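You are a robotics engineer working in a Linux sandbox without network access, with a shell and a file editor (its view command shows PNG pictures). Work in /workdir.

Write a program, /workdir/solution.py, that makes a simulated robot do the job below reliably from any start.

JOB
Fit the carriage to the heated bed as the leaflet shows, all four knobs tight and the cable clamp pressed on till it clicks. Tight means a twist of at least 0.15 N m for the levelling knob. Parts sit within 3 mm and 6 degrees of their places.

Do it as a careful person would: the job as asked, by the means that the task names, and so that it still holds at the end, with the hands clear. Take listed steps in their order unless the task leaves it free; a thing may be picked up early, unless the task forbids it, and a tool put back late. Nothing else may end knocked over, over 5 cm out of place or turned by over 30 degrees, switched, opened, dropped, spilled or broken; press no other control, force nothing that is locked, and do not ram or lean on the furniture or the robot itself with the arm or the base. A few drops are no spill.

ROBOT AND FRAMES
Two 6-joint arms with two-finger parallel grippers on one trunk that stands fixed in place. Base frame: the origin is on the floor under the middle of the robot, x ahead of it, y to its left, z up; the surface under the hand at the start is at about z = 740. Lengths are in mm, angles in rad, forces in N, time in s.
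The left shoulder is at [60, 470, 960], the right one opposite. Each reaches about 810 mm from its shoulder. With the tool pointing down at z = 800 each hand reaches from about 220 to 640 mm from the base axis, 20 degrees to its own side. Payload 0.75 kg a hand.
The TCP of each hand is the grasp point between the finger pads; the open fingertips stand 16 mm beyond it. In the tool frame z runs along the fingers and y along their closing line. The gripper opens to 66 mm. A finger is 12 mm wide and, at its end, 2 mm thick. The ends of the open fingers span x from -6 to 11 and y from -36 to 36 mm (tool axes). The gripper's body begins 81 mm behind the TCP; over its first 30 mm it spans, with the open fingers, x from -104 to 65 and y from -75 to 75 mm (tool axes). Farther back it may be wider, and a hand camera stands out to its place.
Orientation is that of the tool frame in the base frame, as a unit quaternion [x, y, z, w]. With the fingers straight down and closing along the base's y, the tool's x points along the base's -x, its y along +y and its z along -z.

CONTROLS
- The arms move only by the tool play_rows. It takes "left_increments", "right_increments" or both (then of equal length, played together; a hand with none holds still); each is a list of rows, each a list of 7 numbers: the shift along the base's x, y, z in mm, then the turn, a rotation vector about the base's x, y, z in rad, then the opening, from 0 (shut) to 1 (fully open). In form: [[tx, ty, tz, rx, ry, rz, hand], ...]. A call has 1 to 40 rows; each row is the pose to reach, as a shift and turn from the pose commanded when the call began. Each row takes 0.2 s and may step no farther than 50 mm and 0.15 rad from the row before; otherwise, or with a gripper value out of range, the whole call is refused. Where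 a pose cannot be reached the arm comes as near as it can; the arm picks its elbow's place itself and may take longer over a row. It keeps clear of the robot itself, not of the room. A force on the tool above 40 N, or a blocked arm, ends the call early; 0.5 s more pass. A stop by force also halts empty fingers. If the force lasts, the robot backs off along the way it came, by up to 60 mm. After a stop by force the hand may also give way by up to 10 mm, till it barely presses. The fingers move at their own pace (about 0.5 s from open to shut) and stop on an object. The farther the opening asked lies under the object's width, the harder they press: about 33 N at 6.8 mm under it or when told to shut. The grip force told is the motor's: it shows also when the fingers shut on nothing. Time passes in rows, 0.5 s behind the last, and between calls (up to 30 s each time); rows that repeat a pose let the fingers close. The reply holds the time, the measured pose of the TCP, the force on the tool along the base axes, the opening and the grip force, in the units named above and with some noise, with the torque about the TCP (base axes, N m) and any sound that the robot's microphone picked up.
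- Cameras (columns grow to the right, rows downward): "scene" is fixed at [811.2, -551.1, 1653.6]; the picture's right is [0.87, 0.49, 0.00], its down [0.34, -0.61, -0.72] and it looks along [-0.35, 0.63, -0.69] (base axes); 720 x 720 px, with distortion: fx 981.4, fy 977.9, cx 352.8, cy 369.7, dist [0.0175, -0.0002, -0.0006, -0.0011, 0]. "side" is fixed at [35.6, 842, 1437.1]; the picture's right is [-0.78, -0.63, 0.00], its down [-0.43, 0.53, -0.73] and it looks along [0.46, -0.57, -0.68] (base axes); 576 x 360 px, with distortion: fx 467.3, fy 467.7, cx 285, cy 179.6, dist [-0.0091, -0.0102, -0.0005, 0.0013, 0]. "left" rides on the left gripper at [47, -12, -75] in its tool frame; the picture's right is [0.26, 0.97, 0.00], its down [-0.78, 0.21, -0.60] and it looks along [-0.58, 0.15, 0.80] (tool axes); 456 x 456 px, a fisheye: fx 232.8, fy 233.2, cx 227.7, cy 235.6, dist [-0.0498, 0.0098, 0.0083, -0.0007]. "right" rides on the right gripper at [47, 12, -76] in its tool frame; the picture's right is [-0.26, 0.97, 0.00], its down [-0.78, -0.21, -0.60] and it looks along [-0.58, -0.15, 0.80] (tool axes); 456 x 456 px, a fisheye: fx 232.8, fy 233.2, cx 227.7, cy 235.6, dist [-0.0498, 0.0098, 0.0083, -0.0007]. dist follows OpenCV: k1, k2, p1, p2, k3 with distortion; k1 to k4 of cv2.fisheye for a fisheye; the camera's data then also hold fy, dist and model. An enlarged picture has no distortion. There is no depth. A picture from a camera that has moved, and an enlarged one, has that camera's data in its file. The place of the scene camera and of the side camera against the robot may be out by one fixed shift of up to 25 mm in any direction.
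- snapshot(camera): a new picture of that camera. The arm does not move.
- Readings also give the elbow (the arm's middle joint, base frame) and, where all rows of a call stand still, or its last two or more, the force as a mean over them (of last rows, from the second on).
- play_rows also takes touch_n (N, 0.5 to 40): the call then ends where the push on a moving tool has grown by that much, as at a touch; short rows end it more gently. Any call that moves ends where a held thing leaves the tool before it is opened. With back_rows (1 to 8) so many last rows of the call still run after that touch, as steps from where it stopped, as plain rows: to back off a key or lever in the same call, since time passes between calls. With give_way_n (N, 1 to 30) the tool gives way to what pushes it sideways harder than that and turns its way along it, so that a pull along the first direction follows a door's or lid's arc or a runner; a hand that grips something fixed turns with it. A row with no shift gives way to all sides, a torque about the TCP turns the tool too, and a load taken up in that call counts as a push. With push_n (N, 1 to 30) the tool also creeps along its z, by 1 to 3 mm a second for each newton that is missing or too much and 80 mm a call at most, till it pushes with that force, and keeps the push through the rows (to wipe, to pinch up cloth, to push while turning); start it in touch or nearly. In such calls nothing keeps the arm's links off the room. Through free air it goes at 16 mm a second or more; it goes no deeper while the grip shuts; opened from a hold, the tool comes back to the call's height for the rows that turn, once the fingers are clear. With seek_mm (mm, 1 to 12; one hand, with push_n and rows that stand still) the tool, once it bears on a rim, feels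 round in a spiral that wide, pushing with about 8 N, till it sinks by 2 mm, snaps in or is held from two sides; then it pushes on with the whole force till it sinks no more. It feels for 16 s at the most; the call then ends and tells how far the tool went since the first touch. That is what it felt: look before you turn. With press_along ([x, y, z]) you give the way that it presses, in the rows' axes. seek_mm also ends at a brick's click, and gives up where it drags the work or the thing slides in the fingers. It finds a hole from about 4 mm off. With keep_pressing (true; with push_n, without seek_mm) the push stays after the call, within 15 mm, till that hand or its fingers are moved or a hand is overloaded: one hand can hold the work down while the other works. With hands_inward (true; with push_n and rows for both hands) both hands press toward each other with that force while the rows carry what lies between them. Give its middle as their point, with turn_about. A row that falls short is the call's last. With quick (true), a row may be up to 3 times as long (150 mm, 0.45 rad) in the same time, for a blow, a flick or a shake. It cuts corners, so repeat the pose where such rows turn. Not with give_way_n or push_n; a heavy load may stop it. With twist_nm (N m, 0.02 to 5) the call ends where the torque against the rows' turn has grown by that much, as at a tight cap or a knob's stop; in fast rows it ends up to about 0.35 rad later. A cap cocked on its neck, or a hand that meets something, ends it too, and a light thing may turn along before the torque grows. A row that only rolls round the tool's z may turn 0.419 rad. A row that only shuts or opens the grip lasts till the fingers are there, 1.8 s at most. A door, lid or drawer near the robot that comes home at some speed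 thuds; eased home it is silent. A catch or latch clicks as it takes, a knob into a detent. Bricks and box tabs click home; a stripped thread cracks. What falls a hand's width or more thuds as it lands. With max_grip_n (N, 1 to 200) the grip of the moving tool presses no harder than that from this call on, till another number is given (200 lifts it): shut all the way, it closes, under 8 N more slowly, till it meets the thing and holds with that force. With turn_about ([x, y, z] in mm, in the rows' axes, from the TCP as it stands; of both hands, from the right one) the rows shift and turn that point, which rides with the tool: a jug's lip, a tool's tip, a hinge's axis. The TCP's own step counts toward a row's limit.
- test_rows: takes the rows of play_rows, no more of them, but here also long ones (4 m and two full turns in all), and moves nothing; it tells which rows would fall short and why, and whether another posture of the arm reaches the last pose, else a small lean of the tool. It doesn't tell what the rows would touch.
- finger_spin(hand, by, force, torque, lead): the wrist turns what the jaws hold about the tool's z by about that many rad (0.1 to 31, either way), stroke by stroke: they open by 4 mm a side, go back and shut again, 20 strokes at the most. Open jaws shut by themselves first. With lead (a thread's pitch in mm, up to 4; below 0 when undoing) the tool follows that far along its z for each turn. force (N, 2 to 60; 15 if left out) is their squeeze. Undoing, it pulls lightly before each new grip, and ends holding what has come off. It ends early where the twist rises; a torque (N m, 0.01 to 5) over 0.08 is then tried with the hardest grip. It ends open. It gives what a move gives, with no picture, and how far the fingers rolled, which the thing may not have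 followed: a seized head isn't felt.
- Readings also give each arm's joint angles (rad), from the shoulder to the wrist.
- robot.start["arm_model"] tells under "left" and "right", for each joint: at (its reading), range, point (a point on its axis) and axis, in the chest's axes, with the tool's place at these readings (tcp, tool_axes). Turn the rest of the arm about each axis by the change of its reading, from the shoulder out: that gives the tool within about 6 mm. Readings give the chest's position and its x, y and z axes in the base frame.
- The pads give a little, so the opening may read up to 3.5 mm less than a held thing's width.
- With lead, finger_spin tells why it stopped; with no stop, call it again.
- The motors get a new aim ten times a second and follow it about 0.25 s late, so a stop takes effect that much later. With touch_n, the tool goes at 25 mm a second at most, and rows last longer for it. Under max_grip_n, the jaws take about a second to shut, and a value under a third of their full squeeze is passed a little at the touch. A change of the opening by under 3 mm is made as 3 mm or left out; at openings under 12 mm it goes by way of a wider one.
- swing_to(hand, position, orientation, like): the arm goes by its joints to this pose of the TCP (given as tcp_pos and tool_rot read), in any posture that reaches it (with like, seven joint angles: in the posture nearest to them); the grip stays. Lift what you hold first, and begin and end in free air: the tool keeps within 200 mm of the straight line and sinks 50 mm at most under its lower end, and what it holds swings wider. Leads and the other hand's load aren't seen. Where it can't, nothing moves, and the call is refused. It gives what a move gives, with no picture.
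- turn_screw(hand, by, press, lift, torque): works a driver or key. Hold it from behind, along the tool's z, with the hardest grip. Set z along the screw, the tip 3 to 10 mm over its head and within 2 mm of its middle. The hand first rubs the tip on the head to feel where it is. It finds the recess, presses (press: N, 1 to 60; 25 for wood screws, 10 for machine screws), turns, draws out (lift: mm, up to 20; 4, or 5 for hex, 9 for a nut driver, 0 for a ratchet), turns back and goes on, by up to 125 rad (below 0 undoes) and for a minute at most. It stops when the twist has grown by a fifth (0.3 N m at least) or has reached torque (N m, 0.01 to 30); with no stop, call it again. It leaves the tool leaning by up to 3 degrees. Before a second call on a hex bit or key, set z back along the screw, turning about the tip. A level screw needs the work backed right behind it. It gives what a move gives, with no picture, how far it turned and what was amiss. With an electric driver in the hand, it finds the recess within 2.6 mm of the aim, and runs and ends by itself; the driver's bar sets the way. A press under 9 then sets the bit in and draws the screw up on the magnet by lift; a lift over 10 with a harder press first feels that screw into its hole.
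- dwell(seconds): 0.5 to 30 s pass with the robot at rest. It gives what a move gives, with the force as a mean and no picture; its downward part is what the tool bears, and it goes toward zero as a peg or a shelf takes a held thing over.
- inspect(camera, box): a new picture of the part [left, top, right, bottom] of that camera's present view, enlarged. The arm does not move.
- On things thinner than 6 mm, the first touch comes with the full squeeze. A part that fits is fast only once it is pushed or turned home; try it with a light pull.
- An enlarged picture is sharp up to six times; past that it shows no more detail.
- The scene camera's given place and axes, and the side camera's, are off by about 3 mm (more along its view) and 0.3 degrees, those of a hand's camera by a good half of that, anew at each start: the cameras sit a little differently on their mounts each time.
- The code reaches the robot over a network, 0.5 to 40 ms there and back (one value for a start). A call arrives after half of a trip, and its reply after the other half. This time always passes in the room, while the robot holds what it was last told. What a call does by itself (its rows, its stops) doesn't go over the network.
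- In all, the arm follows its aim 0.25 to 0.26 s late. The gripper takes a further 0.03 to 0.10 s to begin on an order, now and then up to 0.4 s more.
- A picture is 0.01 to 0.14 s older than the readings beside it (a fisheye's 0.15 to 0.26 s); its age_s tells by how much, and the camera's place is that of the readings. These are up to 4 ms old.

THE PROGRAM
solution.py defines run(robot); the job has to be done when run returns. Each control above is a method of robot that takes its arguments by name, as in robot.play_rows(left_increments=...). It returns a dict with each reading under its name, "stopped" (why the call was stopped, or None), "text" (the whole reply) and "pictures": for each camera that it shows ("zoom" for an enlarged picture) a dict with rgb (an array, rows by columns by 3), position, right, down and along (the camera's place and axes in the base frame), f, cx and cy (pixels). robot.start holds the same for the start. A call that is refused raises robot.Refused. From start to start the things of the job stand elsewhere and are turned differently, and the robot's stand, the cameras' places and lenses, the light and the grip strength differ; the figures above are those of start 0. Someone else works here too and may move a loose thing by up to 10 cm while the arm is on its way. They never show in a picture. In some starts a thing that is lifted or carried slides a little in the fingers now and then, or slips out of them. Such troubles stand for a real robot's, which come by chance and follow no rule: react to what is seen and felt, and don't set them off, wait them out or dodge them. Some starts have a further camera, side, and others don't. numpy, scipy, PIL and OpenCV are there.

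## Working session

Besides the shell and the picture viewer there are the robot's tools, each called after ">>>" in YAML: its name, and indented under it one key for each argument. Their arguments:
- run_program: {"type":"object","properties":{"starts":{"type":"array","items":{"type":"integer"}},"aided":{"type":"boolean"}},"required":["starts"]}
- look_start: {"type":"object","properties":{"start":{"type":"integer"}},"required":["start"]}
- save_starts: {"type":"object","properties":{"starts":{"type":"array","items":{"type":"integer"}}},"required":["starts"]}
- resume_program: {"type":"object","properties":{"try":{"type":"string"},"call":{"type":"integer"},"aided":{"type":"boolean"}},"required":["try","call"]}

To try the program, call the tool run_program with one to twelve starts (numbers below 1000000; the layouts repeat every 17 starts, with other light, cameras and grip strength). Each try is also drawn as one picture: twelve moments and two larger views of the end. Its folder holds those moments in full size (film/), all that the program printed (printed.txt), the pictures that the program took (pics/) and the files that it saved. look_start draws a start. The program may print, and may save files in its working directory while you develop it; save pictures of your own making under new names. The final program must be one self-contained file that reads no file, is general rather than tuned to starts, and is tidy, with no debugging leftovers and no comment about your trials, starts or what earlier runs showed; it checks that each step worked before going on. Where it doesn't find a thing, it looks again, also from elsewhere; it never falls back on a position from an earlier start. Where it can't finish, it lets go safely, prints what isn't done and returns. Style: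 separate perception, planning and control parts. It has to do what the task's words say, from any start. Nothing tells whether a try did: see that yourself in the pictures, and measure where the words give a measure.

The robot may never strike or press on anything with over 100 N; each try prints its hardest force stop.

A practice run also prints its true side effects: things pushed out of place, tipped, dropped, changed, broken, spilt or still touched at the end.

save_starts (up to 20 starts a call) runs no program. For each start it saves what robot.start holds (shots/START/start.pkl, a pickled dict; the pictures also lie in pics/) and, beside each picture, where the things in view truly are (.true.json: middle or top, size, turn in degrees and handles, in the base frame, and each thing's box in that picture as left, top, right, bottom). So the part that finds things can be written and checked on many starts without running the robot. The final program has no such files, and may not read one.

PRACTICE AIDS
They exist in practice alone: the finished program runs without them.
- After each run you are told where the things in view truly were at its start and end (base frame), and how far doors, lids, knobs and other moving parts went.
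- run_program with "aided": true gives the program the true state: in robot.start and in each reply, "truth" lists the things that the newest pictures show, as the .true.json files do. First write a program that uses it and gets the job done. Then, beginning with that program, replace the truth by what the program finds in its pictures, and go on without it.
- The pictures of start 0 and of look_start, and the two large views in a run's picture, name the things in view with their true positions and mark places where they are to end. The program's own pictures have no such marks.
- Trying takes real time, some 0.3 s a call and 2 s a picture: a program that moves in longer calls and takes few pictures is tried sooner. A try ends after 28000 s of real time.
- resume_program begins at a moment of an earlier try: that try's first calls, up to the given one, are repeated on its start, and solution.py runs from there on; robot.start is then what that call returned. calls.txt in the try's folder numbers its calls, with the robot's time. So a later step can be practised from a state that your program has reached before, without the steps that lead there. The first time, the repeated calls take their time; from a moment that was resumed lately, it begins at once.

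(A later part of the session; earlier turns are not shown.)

>>> run_program:
  starts: [16]
  aided: true

```text
start 16: the program ran to its end; ended at 656 s after 294 calls; force stops 0; side effects: none; picture: runs/013_start16/film.png
truly, at the start (base frame, mm): heated bed middle [472.0, 296.0, 758.0], turned -98.0 degrees; bed carriage middle [481.0, 538.0, 752.0], turned -83.0 degrees; silicone spacer middle [314.0, 170.0, 749.0], turned -112.0 degrees; silicone spacer middle [354.0, 66.0, 749.0], turned -120.0 degrees; silicone spacer middle [440.0, -43.0, 749.0], turned -109.0 degrees; silicone spacer middle [300.0, -11.0, 749.0], turned -120.0 degrees; cable clamp middle [478.0, 55.0, 747.0], turned -87.0 degrees; levelling knob middle [421.0, 110.0, 747.0], turned -86.0 degrees; levelling knob middle [410.0, 23.0, 747.0], turned -109.0 degrees; levelling knob middle [541.0, 113.0, 747.0], turned -98.0 degrees; levelling knob middle [604.0, 112.0, 747.0], turned -102.0 degrees; terminal block middle [370.0, -280.0, 750.0], turned -90.0 degrees; plug-in relay middle [370.0, -335.0, 751.0], turned -90.0 degrees; plug-in relay middle [370.0, -390.0, 751.0], turned -90.0 degrees; main board middle [490.0, -370.0, 752.0], turned -90.0 degrees
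truly, at the end (base frame, mm): heated bed middle [472.0, 296.0, 758.0], turned -98.0 degrees; bed carriage middle [481.0, 538.0, 752.0], turned -83.0 degrees; silicone spacer middle [314.0, 170.0, 749.0], turned -112.0 degrees; silicone spacer middle [354.0, 66.0, 749.0], turned -120.0 degrees; silicone spacer middle [440.0, -43.0, 749.0], turned -109.0 degrees; silicone spacer middle [300.0, -11.0, 749.0], turned -120.0 degrees; cable clamp middle [478.0, 55.0, 747.0], turned -87.0 degrees; levelling knob middle [421.0, 110.0, 747.0], turned -86.0 degrees; levelling knob middle [410.0, 23.0, 747.0], turned -109.0 degrees; levelling knob middle [541.0, 113.0, 747.0], turned -98.0 degrees; levelling knob middle [604.0, 112.0, 747.0], turned -102.0 degrees; terminal block middle [370.0, -280.0, 750.0], turned -90.0 degrees; plug-in relay middle [370.0, -335.0, 751.0], turned -90.0 degrees; plug-in relay middle [370.0, -390.0, 751.0], turned -90.0 degrees; main board middle [490.0, -370.0, 752.0], turned -90.0 degrees; leaflet middle [796.0, 363.0, 873.0], turned -82.0 degrees
1 0.4 ]
[540, 215] diag 0 mean [0.65 2.11 0.1 ] sd [0.55 1.29 1.45 4.01 0.17 0.23]
[540, 215] diag 1 mean [ 0.65  1.91 -0.54] sd [0.8  0.97 1.4  4.07 0.25 0.36]
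[540, 215] onerow 0 mean [ 0.75  2.19 -0.59] sd [1.73 2.66 3.66 7.07 0.15 0.61]
[540, 215] onerow 1 mean [-0.01  1.87 -0.28] sd [0.96 1.53 2.69 4.96 0.19 0.63]
[540, 215] slow 0 mean [-0.2   2.02  0.46] sd [0.43 0.62 0.81 1.64 0.1  0.43]
[540, 215] slow 1 mean [-0.37  2.63  1.88] sd [0.5  0.66 1.47 3.04 0.13 0.45]
[540, 215] short 0 mean [-0.73  2.07  1.54] sd [0.24 0.35 0.87 2.22 0.19 0.44]
[540, 215] short 1 mean [-1.33  1.2   0.12] sd [0.53 0.41 0.81 2.36 0.13 0.37]
[410, 375] plain10 0 mean [2.05 1.92 6.94] sd [0.78 0.79 0.75 0.29 0.17 0.26]
[410, 375] plain10 1 mean [1.44 1.86 6.74] sd [0.34 0.5  0.55 0.61 0.15 0.5 ]
[410, 375] side10 0 mean [2.23 2.63 7.75] sd [0.61 0.8  0.75 0.74 0.15 0.15]
[410, 375] side10 1 mean [2.32 1.85 7.85] sd [0.65 0.68 0.42 0.32 0.19 0.42]
[410, 375] diag 0 mean [2.68 0.89 7.12] sd [0.34 1.12 1.02 1.02 0.16 0.52]
[410, 375] diag 1 mean [2.89 1.51 7.32] sd [0.71 0.67 0.58 1.02 0.13 0.29]
[410, 375] onerow 0 mean [2.63 1.78 7.53] sd [1.01 1.48 1.15 0.39 0.15 0.38]
[410, 375] onerow 1 mean [3.69 2.19 7.04] sd [1.09 1.09 1.52 0.39 0.11 0.5 ]
[410, 375] slow 0 mean [2.03 1.64 6.79] sd [0.28 0.6  0.64 1.09 0.15 0.24]
[410, 375] slow 1 mean [2.18 1.59 6.79] sd [0.19 0.81 0.54 0.55 0.18 0.45]
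[410, 375] short 0 mean [2.24 0.39 5.46] sd [0.17 0.37 0.4  1.67 0.14 0.1 ]
[410, 375] short 1 mean [ 1.7  -0.98  4.33] sd [0.44 0.51 0.54 1.34 0.14 0.35]
[400, 215] plain10 0 mean [-1.26  0.42  3.66] sd [0.35 1.12 0.39 0.6  0.12 0.24]
[400, 215] plain10 1 mean [-1.02  0.74  3.55] sd [0.26 0.99 0.57 0.45 0.09 0.65]
[400, 215] side10 0 mean [0.02 0.5  3.59] sd [0.29 0.77 0.5  0.32 0.34 0.61]
[400, 215] side10 1 mean [-0.55  0.55  3.53] sd [0.7  0.53 0.71 0.49 0.13 0.46]
[400, 215] diag 0 mean [ 0.02 -0.45  1.81] sd [0.74 0.78 0.6  2.62 0.18 0.45]
[400, 215] diag 1 mean [-0.04  0.23  3.02] sd [0.93 1.27 1.6  3.87 0.25 0.49]
[400, 215] onerow 0 mean [0.3  0.01 2.95] sd [0.96 0.68 0.85 1.84 0.2  0.71]
[400, 215] onerow 1 mean [-1.    0.94  2.89] sd [1.07 1.65 1.47 4.03 0.16 0.45]
[400, 215] slow 0 mean [-0.16  0.26  3.84] sd [0.56 0.32 0.44 0.45 0.14 0.53]
[400, 215] slow 1 mean [-0.72  0.44  3.57] sd [0.46 0.35 0.38 1.   0.11 0.43]
[400, 215] short 0 mean [-1.16 -1.24  1.76] sd [0.17 0.2  0.1  0.95 0.14 0.37]
[400, 215] short 1 mean [-0.57 -1.86  0.78] sd [0.62 0.82 0.55 2.37 0.09 0.62]
```

```bash
cd /workdir && ls -la . src dev && cat build.sh && cat src/10_geometry.py
```

```text
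.:
total 88
drwxr-xr-x  9 agent agent  4096 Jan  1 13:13 .
drwxr-xr-x 22 root  root   4096 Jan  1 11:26 ..
-rwxr-xr-x  1 agent agent   225 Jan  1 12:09 build.sh
drwxr-xr-x  2 agent agent  4096 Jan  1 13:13 dev
-rw-r--r--  1 agent agent   372 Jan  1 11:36 m.py
drwxr-xr-x  2 agent agent  4096 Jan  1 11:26 pics
drwxr-xr-x 21 agent agent  4096 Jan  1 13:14 runs
drwxr-xr-x 19 agent agent  4096 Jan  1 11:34 shots
-rw-r--r--  1 agent agent 40050 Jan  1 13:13 solution.py
drwxr-xr-x  2 agent agent  4096 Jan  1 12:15 src
drwxr-xr-x  3 agent agent  4096 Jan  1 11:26 start0
drwxr-xr-x  2 agent agent  4096 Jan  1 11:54 v

dev:
total 26400
drwxr-xr-x 2 agent agent     4096 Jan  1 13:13 .
drwxr-xr-x 9 agent agent     4096 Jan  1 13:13 ..
-rw-r--r-- 1 agent agent     5034 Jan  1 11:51 base.py
-rw-r--r-- 1 agent agent 26352088 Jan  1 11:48 bedfit.pkl
-rw-r--r-- 1 agent agent    37747 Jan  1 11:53 d1.pkl
-rw-r--r-- 1 agent agent    37747 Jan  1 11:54 d10.pkl
-rw-r--r-- 1 agent agent    35092 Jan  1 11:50 d11.pkl
-rw-r--r-- 1 agent agent    35092 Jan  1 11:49 d4.pkl
-rw-r--r-- 1 agent agent    37747 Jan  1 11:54 d7.pkl
-rw-r--r-- 1 agent agent    35092 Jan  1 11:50 d9.pkl
-rw-r--r-- 1 agent agent      721 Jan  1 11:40 e1.py
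-rw-r--r-- 1 agent agent      692 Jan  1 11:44 e2.py
-rw-r--r-- 1 agent agent     1531 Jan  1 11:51 e3.py
-rw-r--r-- 1 agent agent     1396 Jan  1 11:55 e4.py
-rw-r--r-- 1 agent agent     1420 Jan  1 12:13 e5.py
-rw-r--r-- 1 agent agent     6672 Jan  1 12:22 e6.py
-rw-r--r-- 1 agent agent      994 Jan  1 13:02 e7.py
-rw-r--r-- 1 agent agent     1070 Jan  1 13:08 e8.py
-rw-r--r-- 1 agent agent     1103 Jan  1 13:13 e9.py
-rw-r--r-- 1 agent agent     5384 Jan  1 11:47 fit.py
-rw-r--r-- 1 agent agent     4188 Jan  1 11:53 fit2.py
-rw-r--r-- 1 agent agent     1134 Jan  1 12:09 hooks_rec.py
-rw-r--r-- 1 agent agent     2054 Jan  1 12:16 hooks_vis.py
-rw-r--r-- 1 agent agent      258 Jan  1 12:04 load.py
-rw-r--r-- 1 agent agent   134066 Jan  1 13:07 m_011_start16.pkl
-rw-r--r-- 1 agent agent   134066 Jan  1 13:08 m_011_start3.pkl
-rw-r--r-- 1 agent agent     1315 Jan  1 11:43 plot.py
-rw-r--r-- 1 agent agent      315 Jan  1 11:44 rect.py
-rw-r--r-- 1 agent agent      825 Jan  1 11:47 t1.py
-rw-r--r-- 1 agent agent      582 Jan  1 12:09 t10.py
-rw-r--r-- 1 agent agent     1282 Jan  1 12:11 t11.py
-rw-r--r-- 1 agent agent     1076 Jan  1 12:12 t12.py
-rw-r--r-- 1 agent agent      872 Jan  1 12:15 t13.py
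-rw-r--r-- 1 agent agent     1785 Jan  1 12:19 t14.py
-rw-r--r-- 1 agent agent      857 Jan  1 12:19 t15.py
-rw-r--r-- 1 agent agent     1128 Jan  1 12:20 t16.py
-rw-r--r-- 1 agent agent      990 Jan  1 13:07 t17.py
-rw-r--r-- 1 agent agent      719 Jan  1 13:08 t18.py
-rw-r--r-- 1 agent agent      734 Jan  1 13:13 t19.py
-rw-r--r-- 1 agent agent     1888 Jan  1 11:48 t2.py
-rw-r--r-- 1 agent agent      438 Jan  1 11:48 t3.py
-rw-r--r-- 1 agent agent     1415 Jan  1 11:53 t4.py
-rw-r--r-- 1 agent agent     1116 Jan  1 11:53 t5.py
-rw-r--r-- 1 agent agent      788 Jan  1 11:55 t6.py
-rw-r--r-- 1 agent agent     1316 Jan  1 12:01 t7.py
-rw-r--r-- 1 agent agent      990 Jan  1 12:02 t8.py
-rw-r--r-- 1 agent agent      883 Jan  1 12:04 t9.py
-rw-r--r-- 1 agent agent     1271 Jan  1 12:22 x_common.py

src:
total 52
drwxr-xr-x 2 agent agent  4096 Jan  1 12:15 .
drwxr-xr-x 9 agent agent  4096 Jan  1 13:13 ..
-rw-r--r-- 1 agent agent  3830 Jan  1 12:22 10_geometry.py
-rw-r--r-- 1 agent agent 15602 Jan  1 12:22 20_vision.py
-rw-r--r-- 1 agent agent  5645 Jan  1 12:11 30_finding.py
-rw-r--r-- 1 agent agent  5173 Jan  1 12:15 40_kinematics.py
-rw-r--r-- 1 agent agent  6292 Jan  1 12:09 60_arm.py
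#!/bin/sh
# build.sh            -> final solution;  build.sh a.py b.py -> with dev files appended
cd /workdir && cat src/*.py "$@" > solution.py && python3 -m py_compile solution.py && rm -rf __pycache__ && wc -l solution.py
"""Fit the carriage to the heated bed, in the leaflet's order.

The left hand builds: cable clamp, four spacers, carriage, four knobs. What it
cannot take from straight above is first brought nearer, by either hand. Every
part is set down by sight: the hand's camera measures the bed and the held part
in the same picture. Lengths are in mm, angles in rad, poses are 4 x 4 matrices.
"""
from collections import namedtuple

import cv2
import numpy as np
from scipy.optimize import least_squares
from scipy.spatial import ConvexHull
from scipy.spatial.transform import Rotation

# =============================================================================
# Geometry
# =============================================================================

TABLE = 740.0
UP = np.array([0.0, 0.0, 1.0])
TOOL_DOWN = np.diag([-1.0, 1.0, -1.0])
FINGERTIP = 16.0
FULL_OPENING = 66.0

# The parts' own frames have their origin in the middle of the underside. On the
# bed, y points at the cable; the carriage goes on with its axes along the bed's.
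BED_HALF, BED_TOP = 90.0, 3.0
STUD_TIP, STUD_RADIUS = 36.0, 2.5
STUDS = [np.array([72.0 * x, 72.0 * y, 0.0]) for x, y in ((1, 1), (-1, -1), (-1, 1), (1, -1))]
PIN_TIP = 11.0
CLAMP_SITE = np.array([0.0, 78.0, BED_TOP])
CLAMP_SIZE = np.array([36.0, 16.0, 14.0])
SPACER_RADIUS, SPACER_HEIGHT = 8.0, 18.0
KNOB_RADIUS, KNOB_HUB, KNOB_HEIGHT = 18.5, 5.0, 14.0
PLATE = 4.0
HANDLE_SIZE = np.array([10.0, 26.0, 24.0])
BEARINGS = [(-31.0, 22.0), (-31.0, -22.0), (31.0, 0.0)]
BEARING_SIZE = np.array([20.0, 32.0, 25.0])
CARRIAGE_SEAT = BED_TOP + SPACER_HEIGHT
KNOB_SEAT = CARRIAGE_SEAT + PLATE


def rotation(vector):
    return cv2.Rodrigues(np.asarray(vector, float))[0]


def rotation_vector(matrix):
    return Rotation.from_matrix(matrix).as_rotvec()


def about_z(angle):
    return rotation(angle * UP)


def pose(position=(0, 0, 0), axes=np.eye(3)):
    result = np.eye(4)
    result[:3, :3], result[:3, 3] = axes, position
    return result


def inverse(frame):
    return pose(-frame[:3, :3].T @ frame[:3, 3], frame[:3, :3].T)


def apply(frame, points):
    return np.asarray(points, float) @ frame[:3, :3].T + frame[:3, 3]


def shifted(frame, shift):
    return pose(frame[:3, 3] + shift, frame[:3, :3])


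def difference(to, start):
    """Shift and rotation vector, in the parent's axes, from one pose to another."""
    return np.r_[to[:3, 3] - start[:3, 3], rotation_vector(to[:3, :3] @ start[:3, :3].T)]


def moved(frame, step):
    return pose(frame[:3, 3] + step[:3], rotation(step[3:]) @ frame[:3, :3])


def yaw_of(frame):
    return np.arctan2(frame[1, 0], frame[0, 0])


def lean_of(frame):
    return np.arccos(np.clip(frame[2, 2], -1, 1))


def standing(xy, yaw=0.0):
    return pose([xy[0], xy[1], TABLE], about_z(yaw))


def hand(position, yaw=0.0, tilt=0.0):
    """A tool pose. At yaw 0 the camera is on the robot's side, and tilt swings the fingers away from it."""
    return pose(position, about_z(yaw) @ rotation([0, -tilt, 0]) @ TOOL_DOWN)


def wrapped(angle, period=2 * np.pi):
    return (angle + period / 2) % period - period / 2


def length(vector):
    return np.linalg.norm(vector, axis=-1)


def box_corners(low, high):
    return np.array([[x, y, z] for x in (low[0], high[0]) for y in (low[1], high[1]) for z in (low[2], high[2])], float)


def ring(radius, z, count=12):
    angles = np.arange(count) * 2 * np.pi / count
    return np.c_[radius * np.cos(angles), radius * np.sin(angles), np.full(count, z)]


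def finger_hulls(opening):
    """The two fingers as convex bodies in the tool frame, with a small margin."""
    cuts = ((FINGERTIP, (-7, 12), (-0.5, 5)), (-30, (-8, 25), (-0.5, 30)), (-70, (-10, 26), (0, 36)))
    return [np.array([[x, side * (opening / 2 + y), z] for z, xs, ys in cuts for x in xs for y in ys])
            for side in (1, -1)]
```

```bash
cd /workdir && cat src/20_vision.py src/30_finding.py
```

```text
# =============================================================================
# Perception: pictures
# =============================================================================

def shadow(hull):
    """Planes of the cone that a convex body hides from an eye at the origin."""
    planes = ConvexHull(np.vstack([hull, np.zeros(3)])).equations
    return planes[np.abs(planes[:, 3]) < 1e-6, :3]


def unhidden(points, shadows):
    free = np.ones(len(points), bool)
    for planes in shadows:
        if len(planes):
            free &= (points @ planes.T).max(1) > 0
    return free


def camera_pose(picture):
    axes = np.array([picture["right"], picture["down"], picture["along"]], float).T
    return pose(picture["position"], Rotation.from_matrix(axes).as_matrix())


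class View:
    """A picture, its lens, the camera's pose, and the bodies (camera frame) that block its sight."""

    def __init__(self, picture, where, blockers=()):
        self.pose = where
        self.rgb = cv2.GaussianBlur(np.asarray(picture["rgb"], np.float32), (0, 0), 0.6)
        self.size = np.array(self.rgb.shape[1::-1])
        self.focal = np.array([picture["f"], picture.get("fy", picture["f"])], float)
        self.centre = np.array([picture["cx"], picture["cy"]], float) - 0.5
        self.fisheye = picture.get("model") == "fisheye"
        self.dist = np.array(picture.get("dist", np.zeros(5)), float)
        self.shadows = [shadow(hull) for hull in blockers]

    def _fisheye_gain(self, angle):
        return np.polyval(np.r_[self.dist[3::-1], 1.0], angle ** 2)

    def pixels(self, points):
        """Pixels of points given in the camera frame."""
        across, depth = points[..., :2], points[..., 2:]
        if self.fisheye:
            radius = length(across)[..., None] + 1e-9
            angle = np.arctan2(radius, depth)
            flat = across / radius * angle * self._fisheye_gain(angle)
        else:
            flat = across / np.maximum(depth, 1e-3)
            square = (flat ** 2).sum(-1, keepdims=True)
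            skew = self.dist[3:1:-1]
            flat = flat * (1 + square * (self.dist[0] + square * self.dist[1])
                           + 2 * (flat @ skew)[..., None]) + square * skew
        return flat * self.focal + self.centre

    def project(self, points):
        return self.pixels(apply(inverse(self.pose), points))

    def rays(self, pixels):
        """Unit directions of pixels, in the camera frame."""
        flat = (np.asarray(pixels, float) - self.centre) / self.focal
        if self.fisheye:
            angle = radius = length(flat)[..., None] + 1e-9
            for _ in range(6):
                angle = radius / self._fisheye_gain(angle)
            return np.concatenate([flat / radius * np.sin(angle), np.cos(angle)], -1)
        rays = np.concatenate([flat, np.ones_like(flat[..., :1])], -1)
        for _ in range(3):
            rays[..., :2] -= (self.pixels(rays) - pixels) / self.focal
        return rays / length(rays)[..., None]

    def on_level(self, pixels, z):
        rays = self.rays(pixels) @ self.pose[:3, :3].T
        return self.pose[:3, 3] + rays * (z - self.pose[2, 3]) / np.minimum(rays[..., 2:], -1e-3)

    def shows(self, points):
        """Which points of the camera frame lie in the picture and are not blocked."""
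        pixels = self.pixels(points)
        inside = (points[:, 2] > 5) & (pixels > 3).all(1) & (pixels < self.size - 4).all(1)
        inside &= points[:, 2] > 0.5 * length(points)
        return inside & unhidden(points, self.shadows)

    def sees(self, points):
        return self.shows(apply(inverse(self.pose), np.atleast_2d(points)))

    def colours(self, pixels):
        pixels = np.asarray(pixels, np.float32)
        return cv2.remap(self.rgb, pixels[..., 0], pixels[..., 1], cv2.INTER_LINEAR, borderMode=cv2.BORDER_REPLICATE)

    def from_above(self, middle, half, cell):
        """The level through `middle` as a map (columns along x, rows along y), and what of it is in sight."""
        axis = np.arange(-half, half + cell / 2, cell)
        x, y = np.meshgrid(axis, axis)
        points = np.dstack([x, y, np.zeros_like(x)]) + middle
        return self.colours(self.project(points)), self.sees(points.reshape(-1, 3)).reshape(x.shape)


# =============================================================================
# Perception: the parts' edges, and poses fitted to them
# =============================================================================

# An edge's look: the mix of red, green and blue that rises across it, by how
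# much at least, how sharply it is placed (mm), and how far (mm) it can be
# sought before the next one like it would be met.
Look = namedtuple("Look", "red green blue contrast blur reach", defaults=(99.0,))
BED_RIM = Look(-0.7, 0, 1, 10, 0.12)
BED_FOOT = BED_RIM._replace(blur=0.6)
LABEL = Look(0.5, 0.5, 0, 25, 0.08)
TRACE = Look(0.33, 0.33, 0.33, 2.5, 0.1, 2.0)
WARM = Look(0.7, 0, -0.7, 14, 0.08)
LIT_TOP = Look(0.5, 0.5, 0, 6, 0.1)
BORE = Look(0.5, 0.5, 0, 10, 0.1, 2.5)
BLUE = Look(-0.5, -0.5, 1, 7, 0.15)
BLUE_TOP = Look(0, 0.5, 0.5, 6, 0.3)
METAL = Look(1, 0, -0.2, 12, 0.1)

POINT, TANGENT, SIDE, MIX = slice(0, 3), slice(3, 6), slice(6, 9), slice(9, 12)
CONTRAST, BLUR, REACH = 12, 13, 14


def line(start, end, side, look, step=2.0):
    """Samples of a straight edge; the look's mix is higher towards `side`."""
    start, end = np.array(start, float), np.array(end, float)
    span = length(end - start)
    count = max(1, int(span / step))
    points = start + (end - start) * (np.arange(count)[:, None] + 0.5) / count
    return np.hstack([points, np.tile(np.r_[(end - start) / span, side, look], (count, 1))])


def arc(middle, radius, outward, look, count, towards=0.0, half=np.pi):
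    """Samples of a level arc; `radius` may be a function of the angle."""
    def at(angles):
        size = radius(angles) if callable(radius) else np.full(len(angles), radius)
        return np.c_[size * np.cos(angles), size * np.sin(angles), 0 * angles] + middle

    angles = towards + half * ((np.arange(count) + 0.5) * 2 / count - 1)
    tangents = at(angles + 1e-3) - at(angles - 1e-3)
    tangents /= length(tangents)[:, None]
    return np.hstack([at(angles), tangents, outward * np.cross(tangents, UP), np.tile(look, (count, 1))])


def without_hidden(edges, eye, bodies):
    return edges[unhidden(edges[:, POINT] - eye, [shadow(body - eye) for body in bodies])]


def drum_edges(eye, radius, low, high, count):
    """A warm-coloured upright drum, as seen from `eye`."""
    bearing = np.arctan2(eye[1], eye[0])
    size = radius(np.linspace(0, 1, 30)).max() if callable(radius) else radius
    front = np.arccos(min(1.0, size / max(length(eye[:2]), 1e-6)))
    edges = [arc(high * UP, radius, -1, WARM, count, bearing + np.pi, np.pi - front)]
    if front > 0.3:
        edges.append(arc(high * UP, radius, -1, LIT_TOP, count // 2, bearing, front))
        edges.append(arc(low * UP, radius, -1, WARM, count // 2, bearing, front))
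        for angle in () if callable(radius) else (bearing - front, bearing + front):
            out = about_z(angle)[:, 0]
            edges.append(line(size * out + low * UP, size * out + high * UP, -out, WARM, 1.5))
    return edges


def spacer_edges(eye):
    bore = arc(SPACER_HEIGHT * UP, 2.8, 1, BORE, 16)
    return np.vstack(drum_edges(eye, SPACER_RADIUS, 0, SPACER_HEIGHT, 32) + [bore])


def knob_rim(angles):
    return KNOB_RADIUS + 0.6 * np.cos(12 * angles)


def knob_edges(eye):
    bore = arc(KNOB_HEIGHT * UP, 2.8, 1, BORE, 20)
    return np.vstack(drum_edges(eye, knob_rim, KNOB_HUB, KNOB_HEIGHT, 96) + [bore])


def block_edges(eye, size, low, outline, top_look, inset):
    """An upright block whose upper edges are rounded so that they seem `inset` further in."""
    edges = []
    for axis in (0, 1):
        for sign in (1, -1):
            out, along = sign * np.eye(3)[axis], np.eye(3)[1 - axis]
            face, half = out * size[axis] / 2, along * (size[1 - axis] / 2 - 1.5)
            shown = eye @ out > size[axis] / 2
            top = face + size[2] * UP - inset * (out + UP)
            edges.append(line(top - half, top + half, -out, top_look if shown else outline, 1.2))
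            if not shown:
                continue
            if low is not None:
                edges.append(line(face - half + low * UP, face + half + low * UP, UP, outline, 1.2))
            for end in (along, -along):
                if eye @ end < size[1 - axis] / 2:
                    corner = face + end * size[1 - axis] / 2
                    edges.append(line(corner + (size[2] - 13) * UP, corner + (size[2] - 2) * UP, -end, outline, 1.2))
    return np.vstack(edges)


def clamp_edges(eye):
    edges = block_edges(eye, CLAMP_SIZE, 0.0, BLUE, BLUE_TOP, 0.18)
    tunnel = (np.abs(edges[:, 0]) < 7) & (edges[:, 2] < 0.5)
    return edges[~tunnel]


def carriage_blocks(margin=1.0):
    sizes = [(BEARING_SIZE, xy) for xy in BEARINGS] + [(HANDLE_SIZE, (0, 0))]
    return [box_corners([*(xy - size[:2] / 2 - margin), PLATE], [*(xy + size[:2] / 2 + margin), size[2] + margin])
            for size, xy in sizes]


def carriage_edges(eye):
    edges = []
    for quarter in range(4):
        turn = about_z(quarter * np.pi / 2)
        along, across = turn @ [0.7071, 0.7071, 0], turn @ [-0.7071, 0.7071, 0]
        hole = turn @ STUDS[0] + PLATE * UP
        edges.append(line(turn @ [44, -27, PLATE], turn @ [44, 27, PLATE], -turn[:, 0], METAL))
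        edges += [line(hole + 11 * side - 48 * along, hole + 11 * side, -side, METAL) for side in (across, -across)]
        edges.append(arc(hole, 11.0, -1, METAL, 16, (quarter + 0.5) * np.pi / 2, np.pi / 2))
        edges.append(arc(hole, 3.0, 1, METAL._replace(reach=3.0), 12))
    return without_hidden(np.vstack(edges), eye, carriage_blocks())


def printed_edges():
    """The label and the heater track on the bed."""
    edges = []
    for sign in (1, -1):
        x, y = 36.2 * sign, 9.1 * sign - 72.7
        edges.append(line([x, -80, BED_TOP], [x, -65.4, BED_TOP], [-sign, 0, 0], LABEL, 1.5))
        edges.append(line([-34, y, BED_TOP], [34, y, BED_TOP], [0, -sign, 0], LABEL))
    for row in range(22):
        bend = (-1) ** row
        y = 57.39 - 5.513 * row - 0.08 * bend
        edges += [line([-72, y + 1.41 * sign, BED_TOP], [72, y + 1.41 * sign, BED_TOP], [0, -sign, 0], TRACE, 9)
                  for sign in (1, -1)]
        if row < 21:
            edges.append(line([79.1 * bend, y, BED_TOP], [79.1 * bend, y - 5.5, BED_TOP], [-bend, 0, 0], TRACE, 2.5))
            edges.append(line([76.3 * bend, y - 1.5, BED_TOP], [76.3 * bend, y - 4, BED_TOP], [bend, 0, 0], TRACE))
    return np.vstack(edges)


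PRINTED_EDGES = printed_edges()


def bed_edges(eye):
    edges = [PRINTED_EDGES]
    for quarter in range(4):
        turn = about_z(quarter * np.pi / 2)
        z, look = (0.0, BED_FOOT) if eye @ turn[:, 0] > BED_HALF else (BED_TOP, BED_RIM)
        edges.append(line(turn @ [BED_HALF, -87, z], turn @ [BED_HALF, 87, z], turn[:, 0], look, 2.5))
    return np.vstack(edges)


Match = namedtuple("Match", "view points pixels normals sigmas scales found firm")
Fit = namedtuple("Fit", "pose share count spread")


def match_edges(view, edges, placed, reach):
    """Seek each edge sample across its own direction, up to `reach` mm from where `placed` puts it."""
    edges = edges[view.shows(apply(placed, edges[:, POINT])) & (edges[:, REACH] >= reach)]
    if not len(edges):
        return None
    points = apply(placed, edges[:, POINT])
    pixels = view.pixels(points)
    tangents = view.pixels(points + 0.1 * edges[:, TANGENT] @ placed[:3, :3].T) - pixels
    tangents /= length(tangents)[:, None] + 1e-12
    normals = tangents[:, ::-1] * [-1, 1]
    scales = 10 * ((view.pixels(points + 0.1 * edges[:, SIDE] @ placed[:3, :3].T) - pixels) * normals).sum(1)
    normals, scales = normals * np.sign(scales)[:, None], np.abs(scales)

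    limits = np.clip(reach * scales, 1.5, 60)[:, None]
    steps = int(np.ceil(2 * limits.max())) + 4
    offsets = 0.5 * np.arange(-steps, steps + 1)
    scan = pixels[:, None] + offsets[:, None] * normals[:, None]
    colours = sum(view.colours(scan + aside * tangents[:, None]) for aside in (-1.2, 0, 1.2)) / 3
    profile = (colours * edges[:, None, MIX]).sum(-1)
    rise = profile[:, 4:] - profile[:, :-4]
    before, here, after, offsets = rise[:, :-2], rise[:, 1:-1], rise[:, 2:], offsets[3:-3]
    peaks = (here > before) & (here >= after) & (np.abs(offsets) <= limits) & (here > edges[:, CONTRAST, None])
    best = np.where(peaks, here * (1 - 0.5 * np.abs(offsets) / limits), 0).argmax(1)
    pick = np.arange(len(best)), best
    fine = 0.25 * (before[pick] - after[pick]) / np.minimum(before[pick] - 2 * here[pick] + after[pick], -1e-6)
    pixels = pixels + (offsets[best] + np.clip(fine, -0.5, 0.5))[:, None] * normals
    keep = scales * np.minimum(edges[:, REACH], 10) > 1.8
    sigmas = np.hypot(0.15, edges[:, BLUR] * scales)
    return Match(view, edges[keep, POINT], pixels[keep], normals[keep], sigmas[keep], scales[keep],
                 peaks[pick][keep], edges[keep, REACH] > TRACE.reach)


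def edge_errors(match, placed):
    """Errors of matched edges, and their slopes by shift and turn of the part, in units of their sigma."""
    arms = match.points @ placed[:3, :3].T
    points = arms + placed[:3, 3]
    pixels = match.view.pixels(points)
    slopes = np.stack([((match.view.pixels(points + 0.01 * axis) - pixels) * match.normals).sum(1) * 100
                       for axis in np.eye(3)], 1)
    errors = ((match.pixels - pixels) * match.normals).sum(1)
    return errors / match.sigmas, np.c_[slopes, np.cross(arms, slopes)] / match.sigmas[:, None]


def fit_pose(views, model, guess, reaches, shift=5.0, lean=0.01, spin=0.1, start=None):
    """Fit an edge model to views from one camera pose.

    `shift`, `lean` and `spin` say how far the part may be from `guess`. The fit
    tells the share of the unmistakable edges that agree, the number of all that
    agree, and the covariance of the pose (camera axes).
    """
    camera = views[0].pose
    expected = inverse(camera) @ guess
    placed = expected if start is None else inverse(camera) @ start
    prior = np.zeros((6, 6))
    prior[:3, :3] = np.eye(3) / shift ** 2
    prior[3:, 3:] = expected[:3, :3] @ np.diag(np.array([lean, lean, spin]) ** -2.0) @ expected[:3, :3].T
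    for reach in reaches:
        edges = model(inverse(placed)[:3, 3])
        matches = [m for m in (match_edges(view, edges, placed, reach) for view in views) if m is not None]
        if sum(m.found.sum() for m in matches) < 8:
            return Fit(guess, 0.0, 0.0, np.linalg.inv(prior))
        found = np.concatenate([m.found for m in matches])
        widths = reach * np.concatenate([m.scales / m.sigmas for m in matches])
        for step in range(1, 6):
            errors, slopes = map(np.concatenate, zip(*(edge_errors(m, placed) for m in matches)))
            weights = found / (1 + (errors / np.maximum(2.5, widths * 0.6 ** step)) ** 2) ** 2
            # Neighbouring samples err alike, so each counts for a quarter.
            information = slopes.T @ (slopes * weights[:, None]) / 4 + prior
            pull = slopes.T @ (weights * errors) / 4 + prior @ difference(expected, placed)
            placed = moved(placed, np.linalg.solve(information, pull))
    firm = np.concatenate([m.firm for m in matches])
    agree = found & (np.abs(errors) < 3.5)
    return Fit(camera @ placed, (agree & firm).sum() / max(firm.sum(), 12), agree.sum(), np.linalg.inv(information))


# =============================================================================
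# Perception: finding things
# =============================================================================

# The part of the table that belongs to this job; another kit lies to its right.
AREA_LOW, AREA_HIGH = np.array([230.0, -225.0]), np.array([800.0, 720.0])

Colours = namedtuple("Colours", "yellow red orange blue table white")
Blob = namedtuple("Blob", "middle yaw long wide whole")


def colour_masks(rgb):
    logs = np.log(cv2.GaussianBlur(rgb, (0, 0), 0.8) + 8)
    red, blue = logs[..., 0] - logs[..., 1], logs[..., 2] - logs[..., 1]
    lit, cool = rgb.max(-1) > 35, blue - red
    table = lit & (cool > 0.2) & (red < 0)
    usual = min(np.median(cool[table]), 0.55) if table.any() else 0.45
    bright = np.median(logs[..., 1][table]) if table.any() else 4.8
    warm = lit & (red > 0.3)
    return Colours(yellow=lit & (blue < -0.55) & (red < 0.3),
                   red=warm & (blue > -0.4 * red), orange=warm & (blue <= -0.4 * red),
                   blue=table & (cool > usual + 0.27), table=table,
                   white=(np.abs(cool) < 0.2) & (logs[..., 1] > bright + 0.25))


def blobs(view, mask, z):
    """The patches of a mask, laid onto level `z`, that lie in the job's area."""
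    count, labels = cv2.connectedComponents(mask.astype(np.uint8))
    found = []
    for label in np.nonzero(np.bincount(labels.ravel(), minlength=count) >= 14)[0][1:]:
        patch = labels == label
        outline = max(cv2.findContours(patch.astype(np.uint8), cv2.RETR_EXTERNAL, cv2.CHAIN_APPROX_NONE)[0], key=len)
        points = view.on_level(outline[:, 0].astype(float), z)
        middle, sides, angle = cv2.minAreaRect(points[:, :2].astype(np.float32))
        if (middle > AREA_LOW).all() and (middle < AREA_HIGH).all():
            yaw = np.radians(angle) + (sides[1] > sides[0]) * np.pi / 2
            whole = view.sees(points + 0.15 * (points - [*middle, z])).all()
            found.append((Blob(np.array(middle), yaw, max(sides), min(sides), whole), patch))
    return found


def best_fit(fits):
    return max(fits, key=lambda fit: fit.count * fit.share, default=None)


def fit_bed(views, guess, doubt, lean):
    """The bed near `guess`. Its track repeats, so it only counts once the outline and label fit."""
    reaches = [reach for reach in (12, 8, 5, 3.5) if reach < 2 * doubt] + [2.5, 2.5, 1.5, 0.8]
    return fit_pose(views, bed_edges, guess, reaches, shift=doubt, lean=lean, spin=0.02 * doubt)


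def find_bed(view, lean):
    """The bed, by its yellow label; `lean` is how far the camera may be tipped."""
    fits = []
    for label, _ in blobs(view, colour_masks(view.rgb).yellow, TABLE + BED_TOP):
        if 58 < label.long < 88 and 10 < label.wide < 28:
            for yaw in (label.yaw, label.yaw + np.pi):
                fit = fit_bed([view], standing(label.middle, yaw) @ pose([0, 72.7, 0]), 10, lean)
                fits.append(fit_bed([view], fit.pose, 5, lean))
    best = best_fit(fits)
    return best if best and best.share > 0.6 and best.count > 120 else None


def bearings_show(view, carriage):
    """How much darker the carriage is where its bearings should be than where none should."""
    spots = np.array([[-32, 23], [-32, -23], [-32, 30], [-32, -30], [32, 0]])
    here, there = (view.colours(view.project(apply(carriage, np.c_[sign * spots, np.full(5, 15.0)]))[None])
                   for sign in (1, -1))
    return there.mean() - here.mean()


def find_carriage(view):
    """The carriage on the table, by its yellow handle."""
    fits = []
    for handle, _ in blobs(view, colour_masks(view.rgb).yellow, TABLE + HANDLE_SIZE[2] - 3):
        if 18 < handle.long < 48 and handle.wide > 7:
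            for turn in np.radians(np.arange(-45, 45, 10)):
                fits.append(fit_pose([view], carriage_edges, standing(handle.middle, handle.yaw + turn),
                                     [9, 6, 4, 2, 1], shift=6, lean=0.01, spin=0.2))
    best = best_fit(fits)
    if not best or best.share < 0.5 or best.count < 100:
        return None
    choices = [best.pose @ pose(axes=about_z(quarter * np.pi / 2)) for quarter in range(4)]
    facing = max(choices, key=lambda choice: bearings_show(view, choice))
    return fit_pose([view], carriage_edges, facing, [2, 1], shift=3)


Leaflet = namedtuple("Leaflet", "foot half")
LEAFLET_SLOPE = 1.96


def find_leaflet(views):
    """The leaflet's foot: the straight border between the table and the white card behind it."""
    points = []
    for view in views:
        rgb, seen = view.from_above([700, 200, TABLE], 400, 2.0)
        colours = colour_masks(rgb)
        table, white = colours.table & seen, colours.white & seen
        rows, columns = np.nonzero(table[:, :-7] & table[:, 2:-5] & white[:, 5:-2] & ~table[:, 7:] & ~white[:, 3:-4])
        points.append(np.c_[300 + 2.0 * (columns + 4), -200 + 2.0 * rows])
    points = np.vstack(points)
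    points = points[(points[:, 0] > 540) & (points[:, 0] < AREA_HIGH[0])]
    best = points[:0]
    for yaw in np.radians(np.arange(-30, 31)):
        depths = points @ about_z(yaw)[:2, 0]
        for depth in np.unique(np.round(depths / 2) * 2):
            near = np.abs(depths - depth) < 3.5
            best = points[near] if near.sum() > len(best) else best
    if len(best) < 40 or np.ptp(best[:, 1]) < 100:
        return None
    slope, offset = np.polyfit(best[:, 1], best[:, 0], 1)
    low, high = np.percentile(best[:, 1], [1, 99])
    middle = (low + high) / 2
    return Leaflet(standing([offset + slope * middle, middle], -np.arctan(slope)), max(420 - (high - low) / 2, 215))
```

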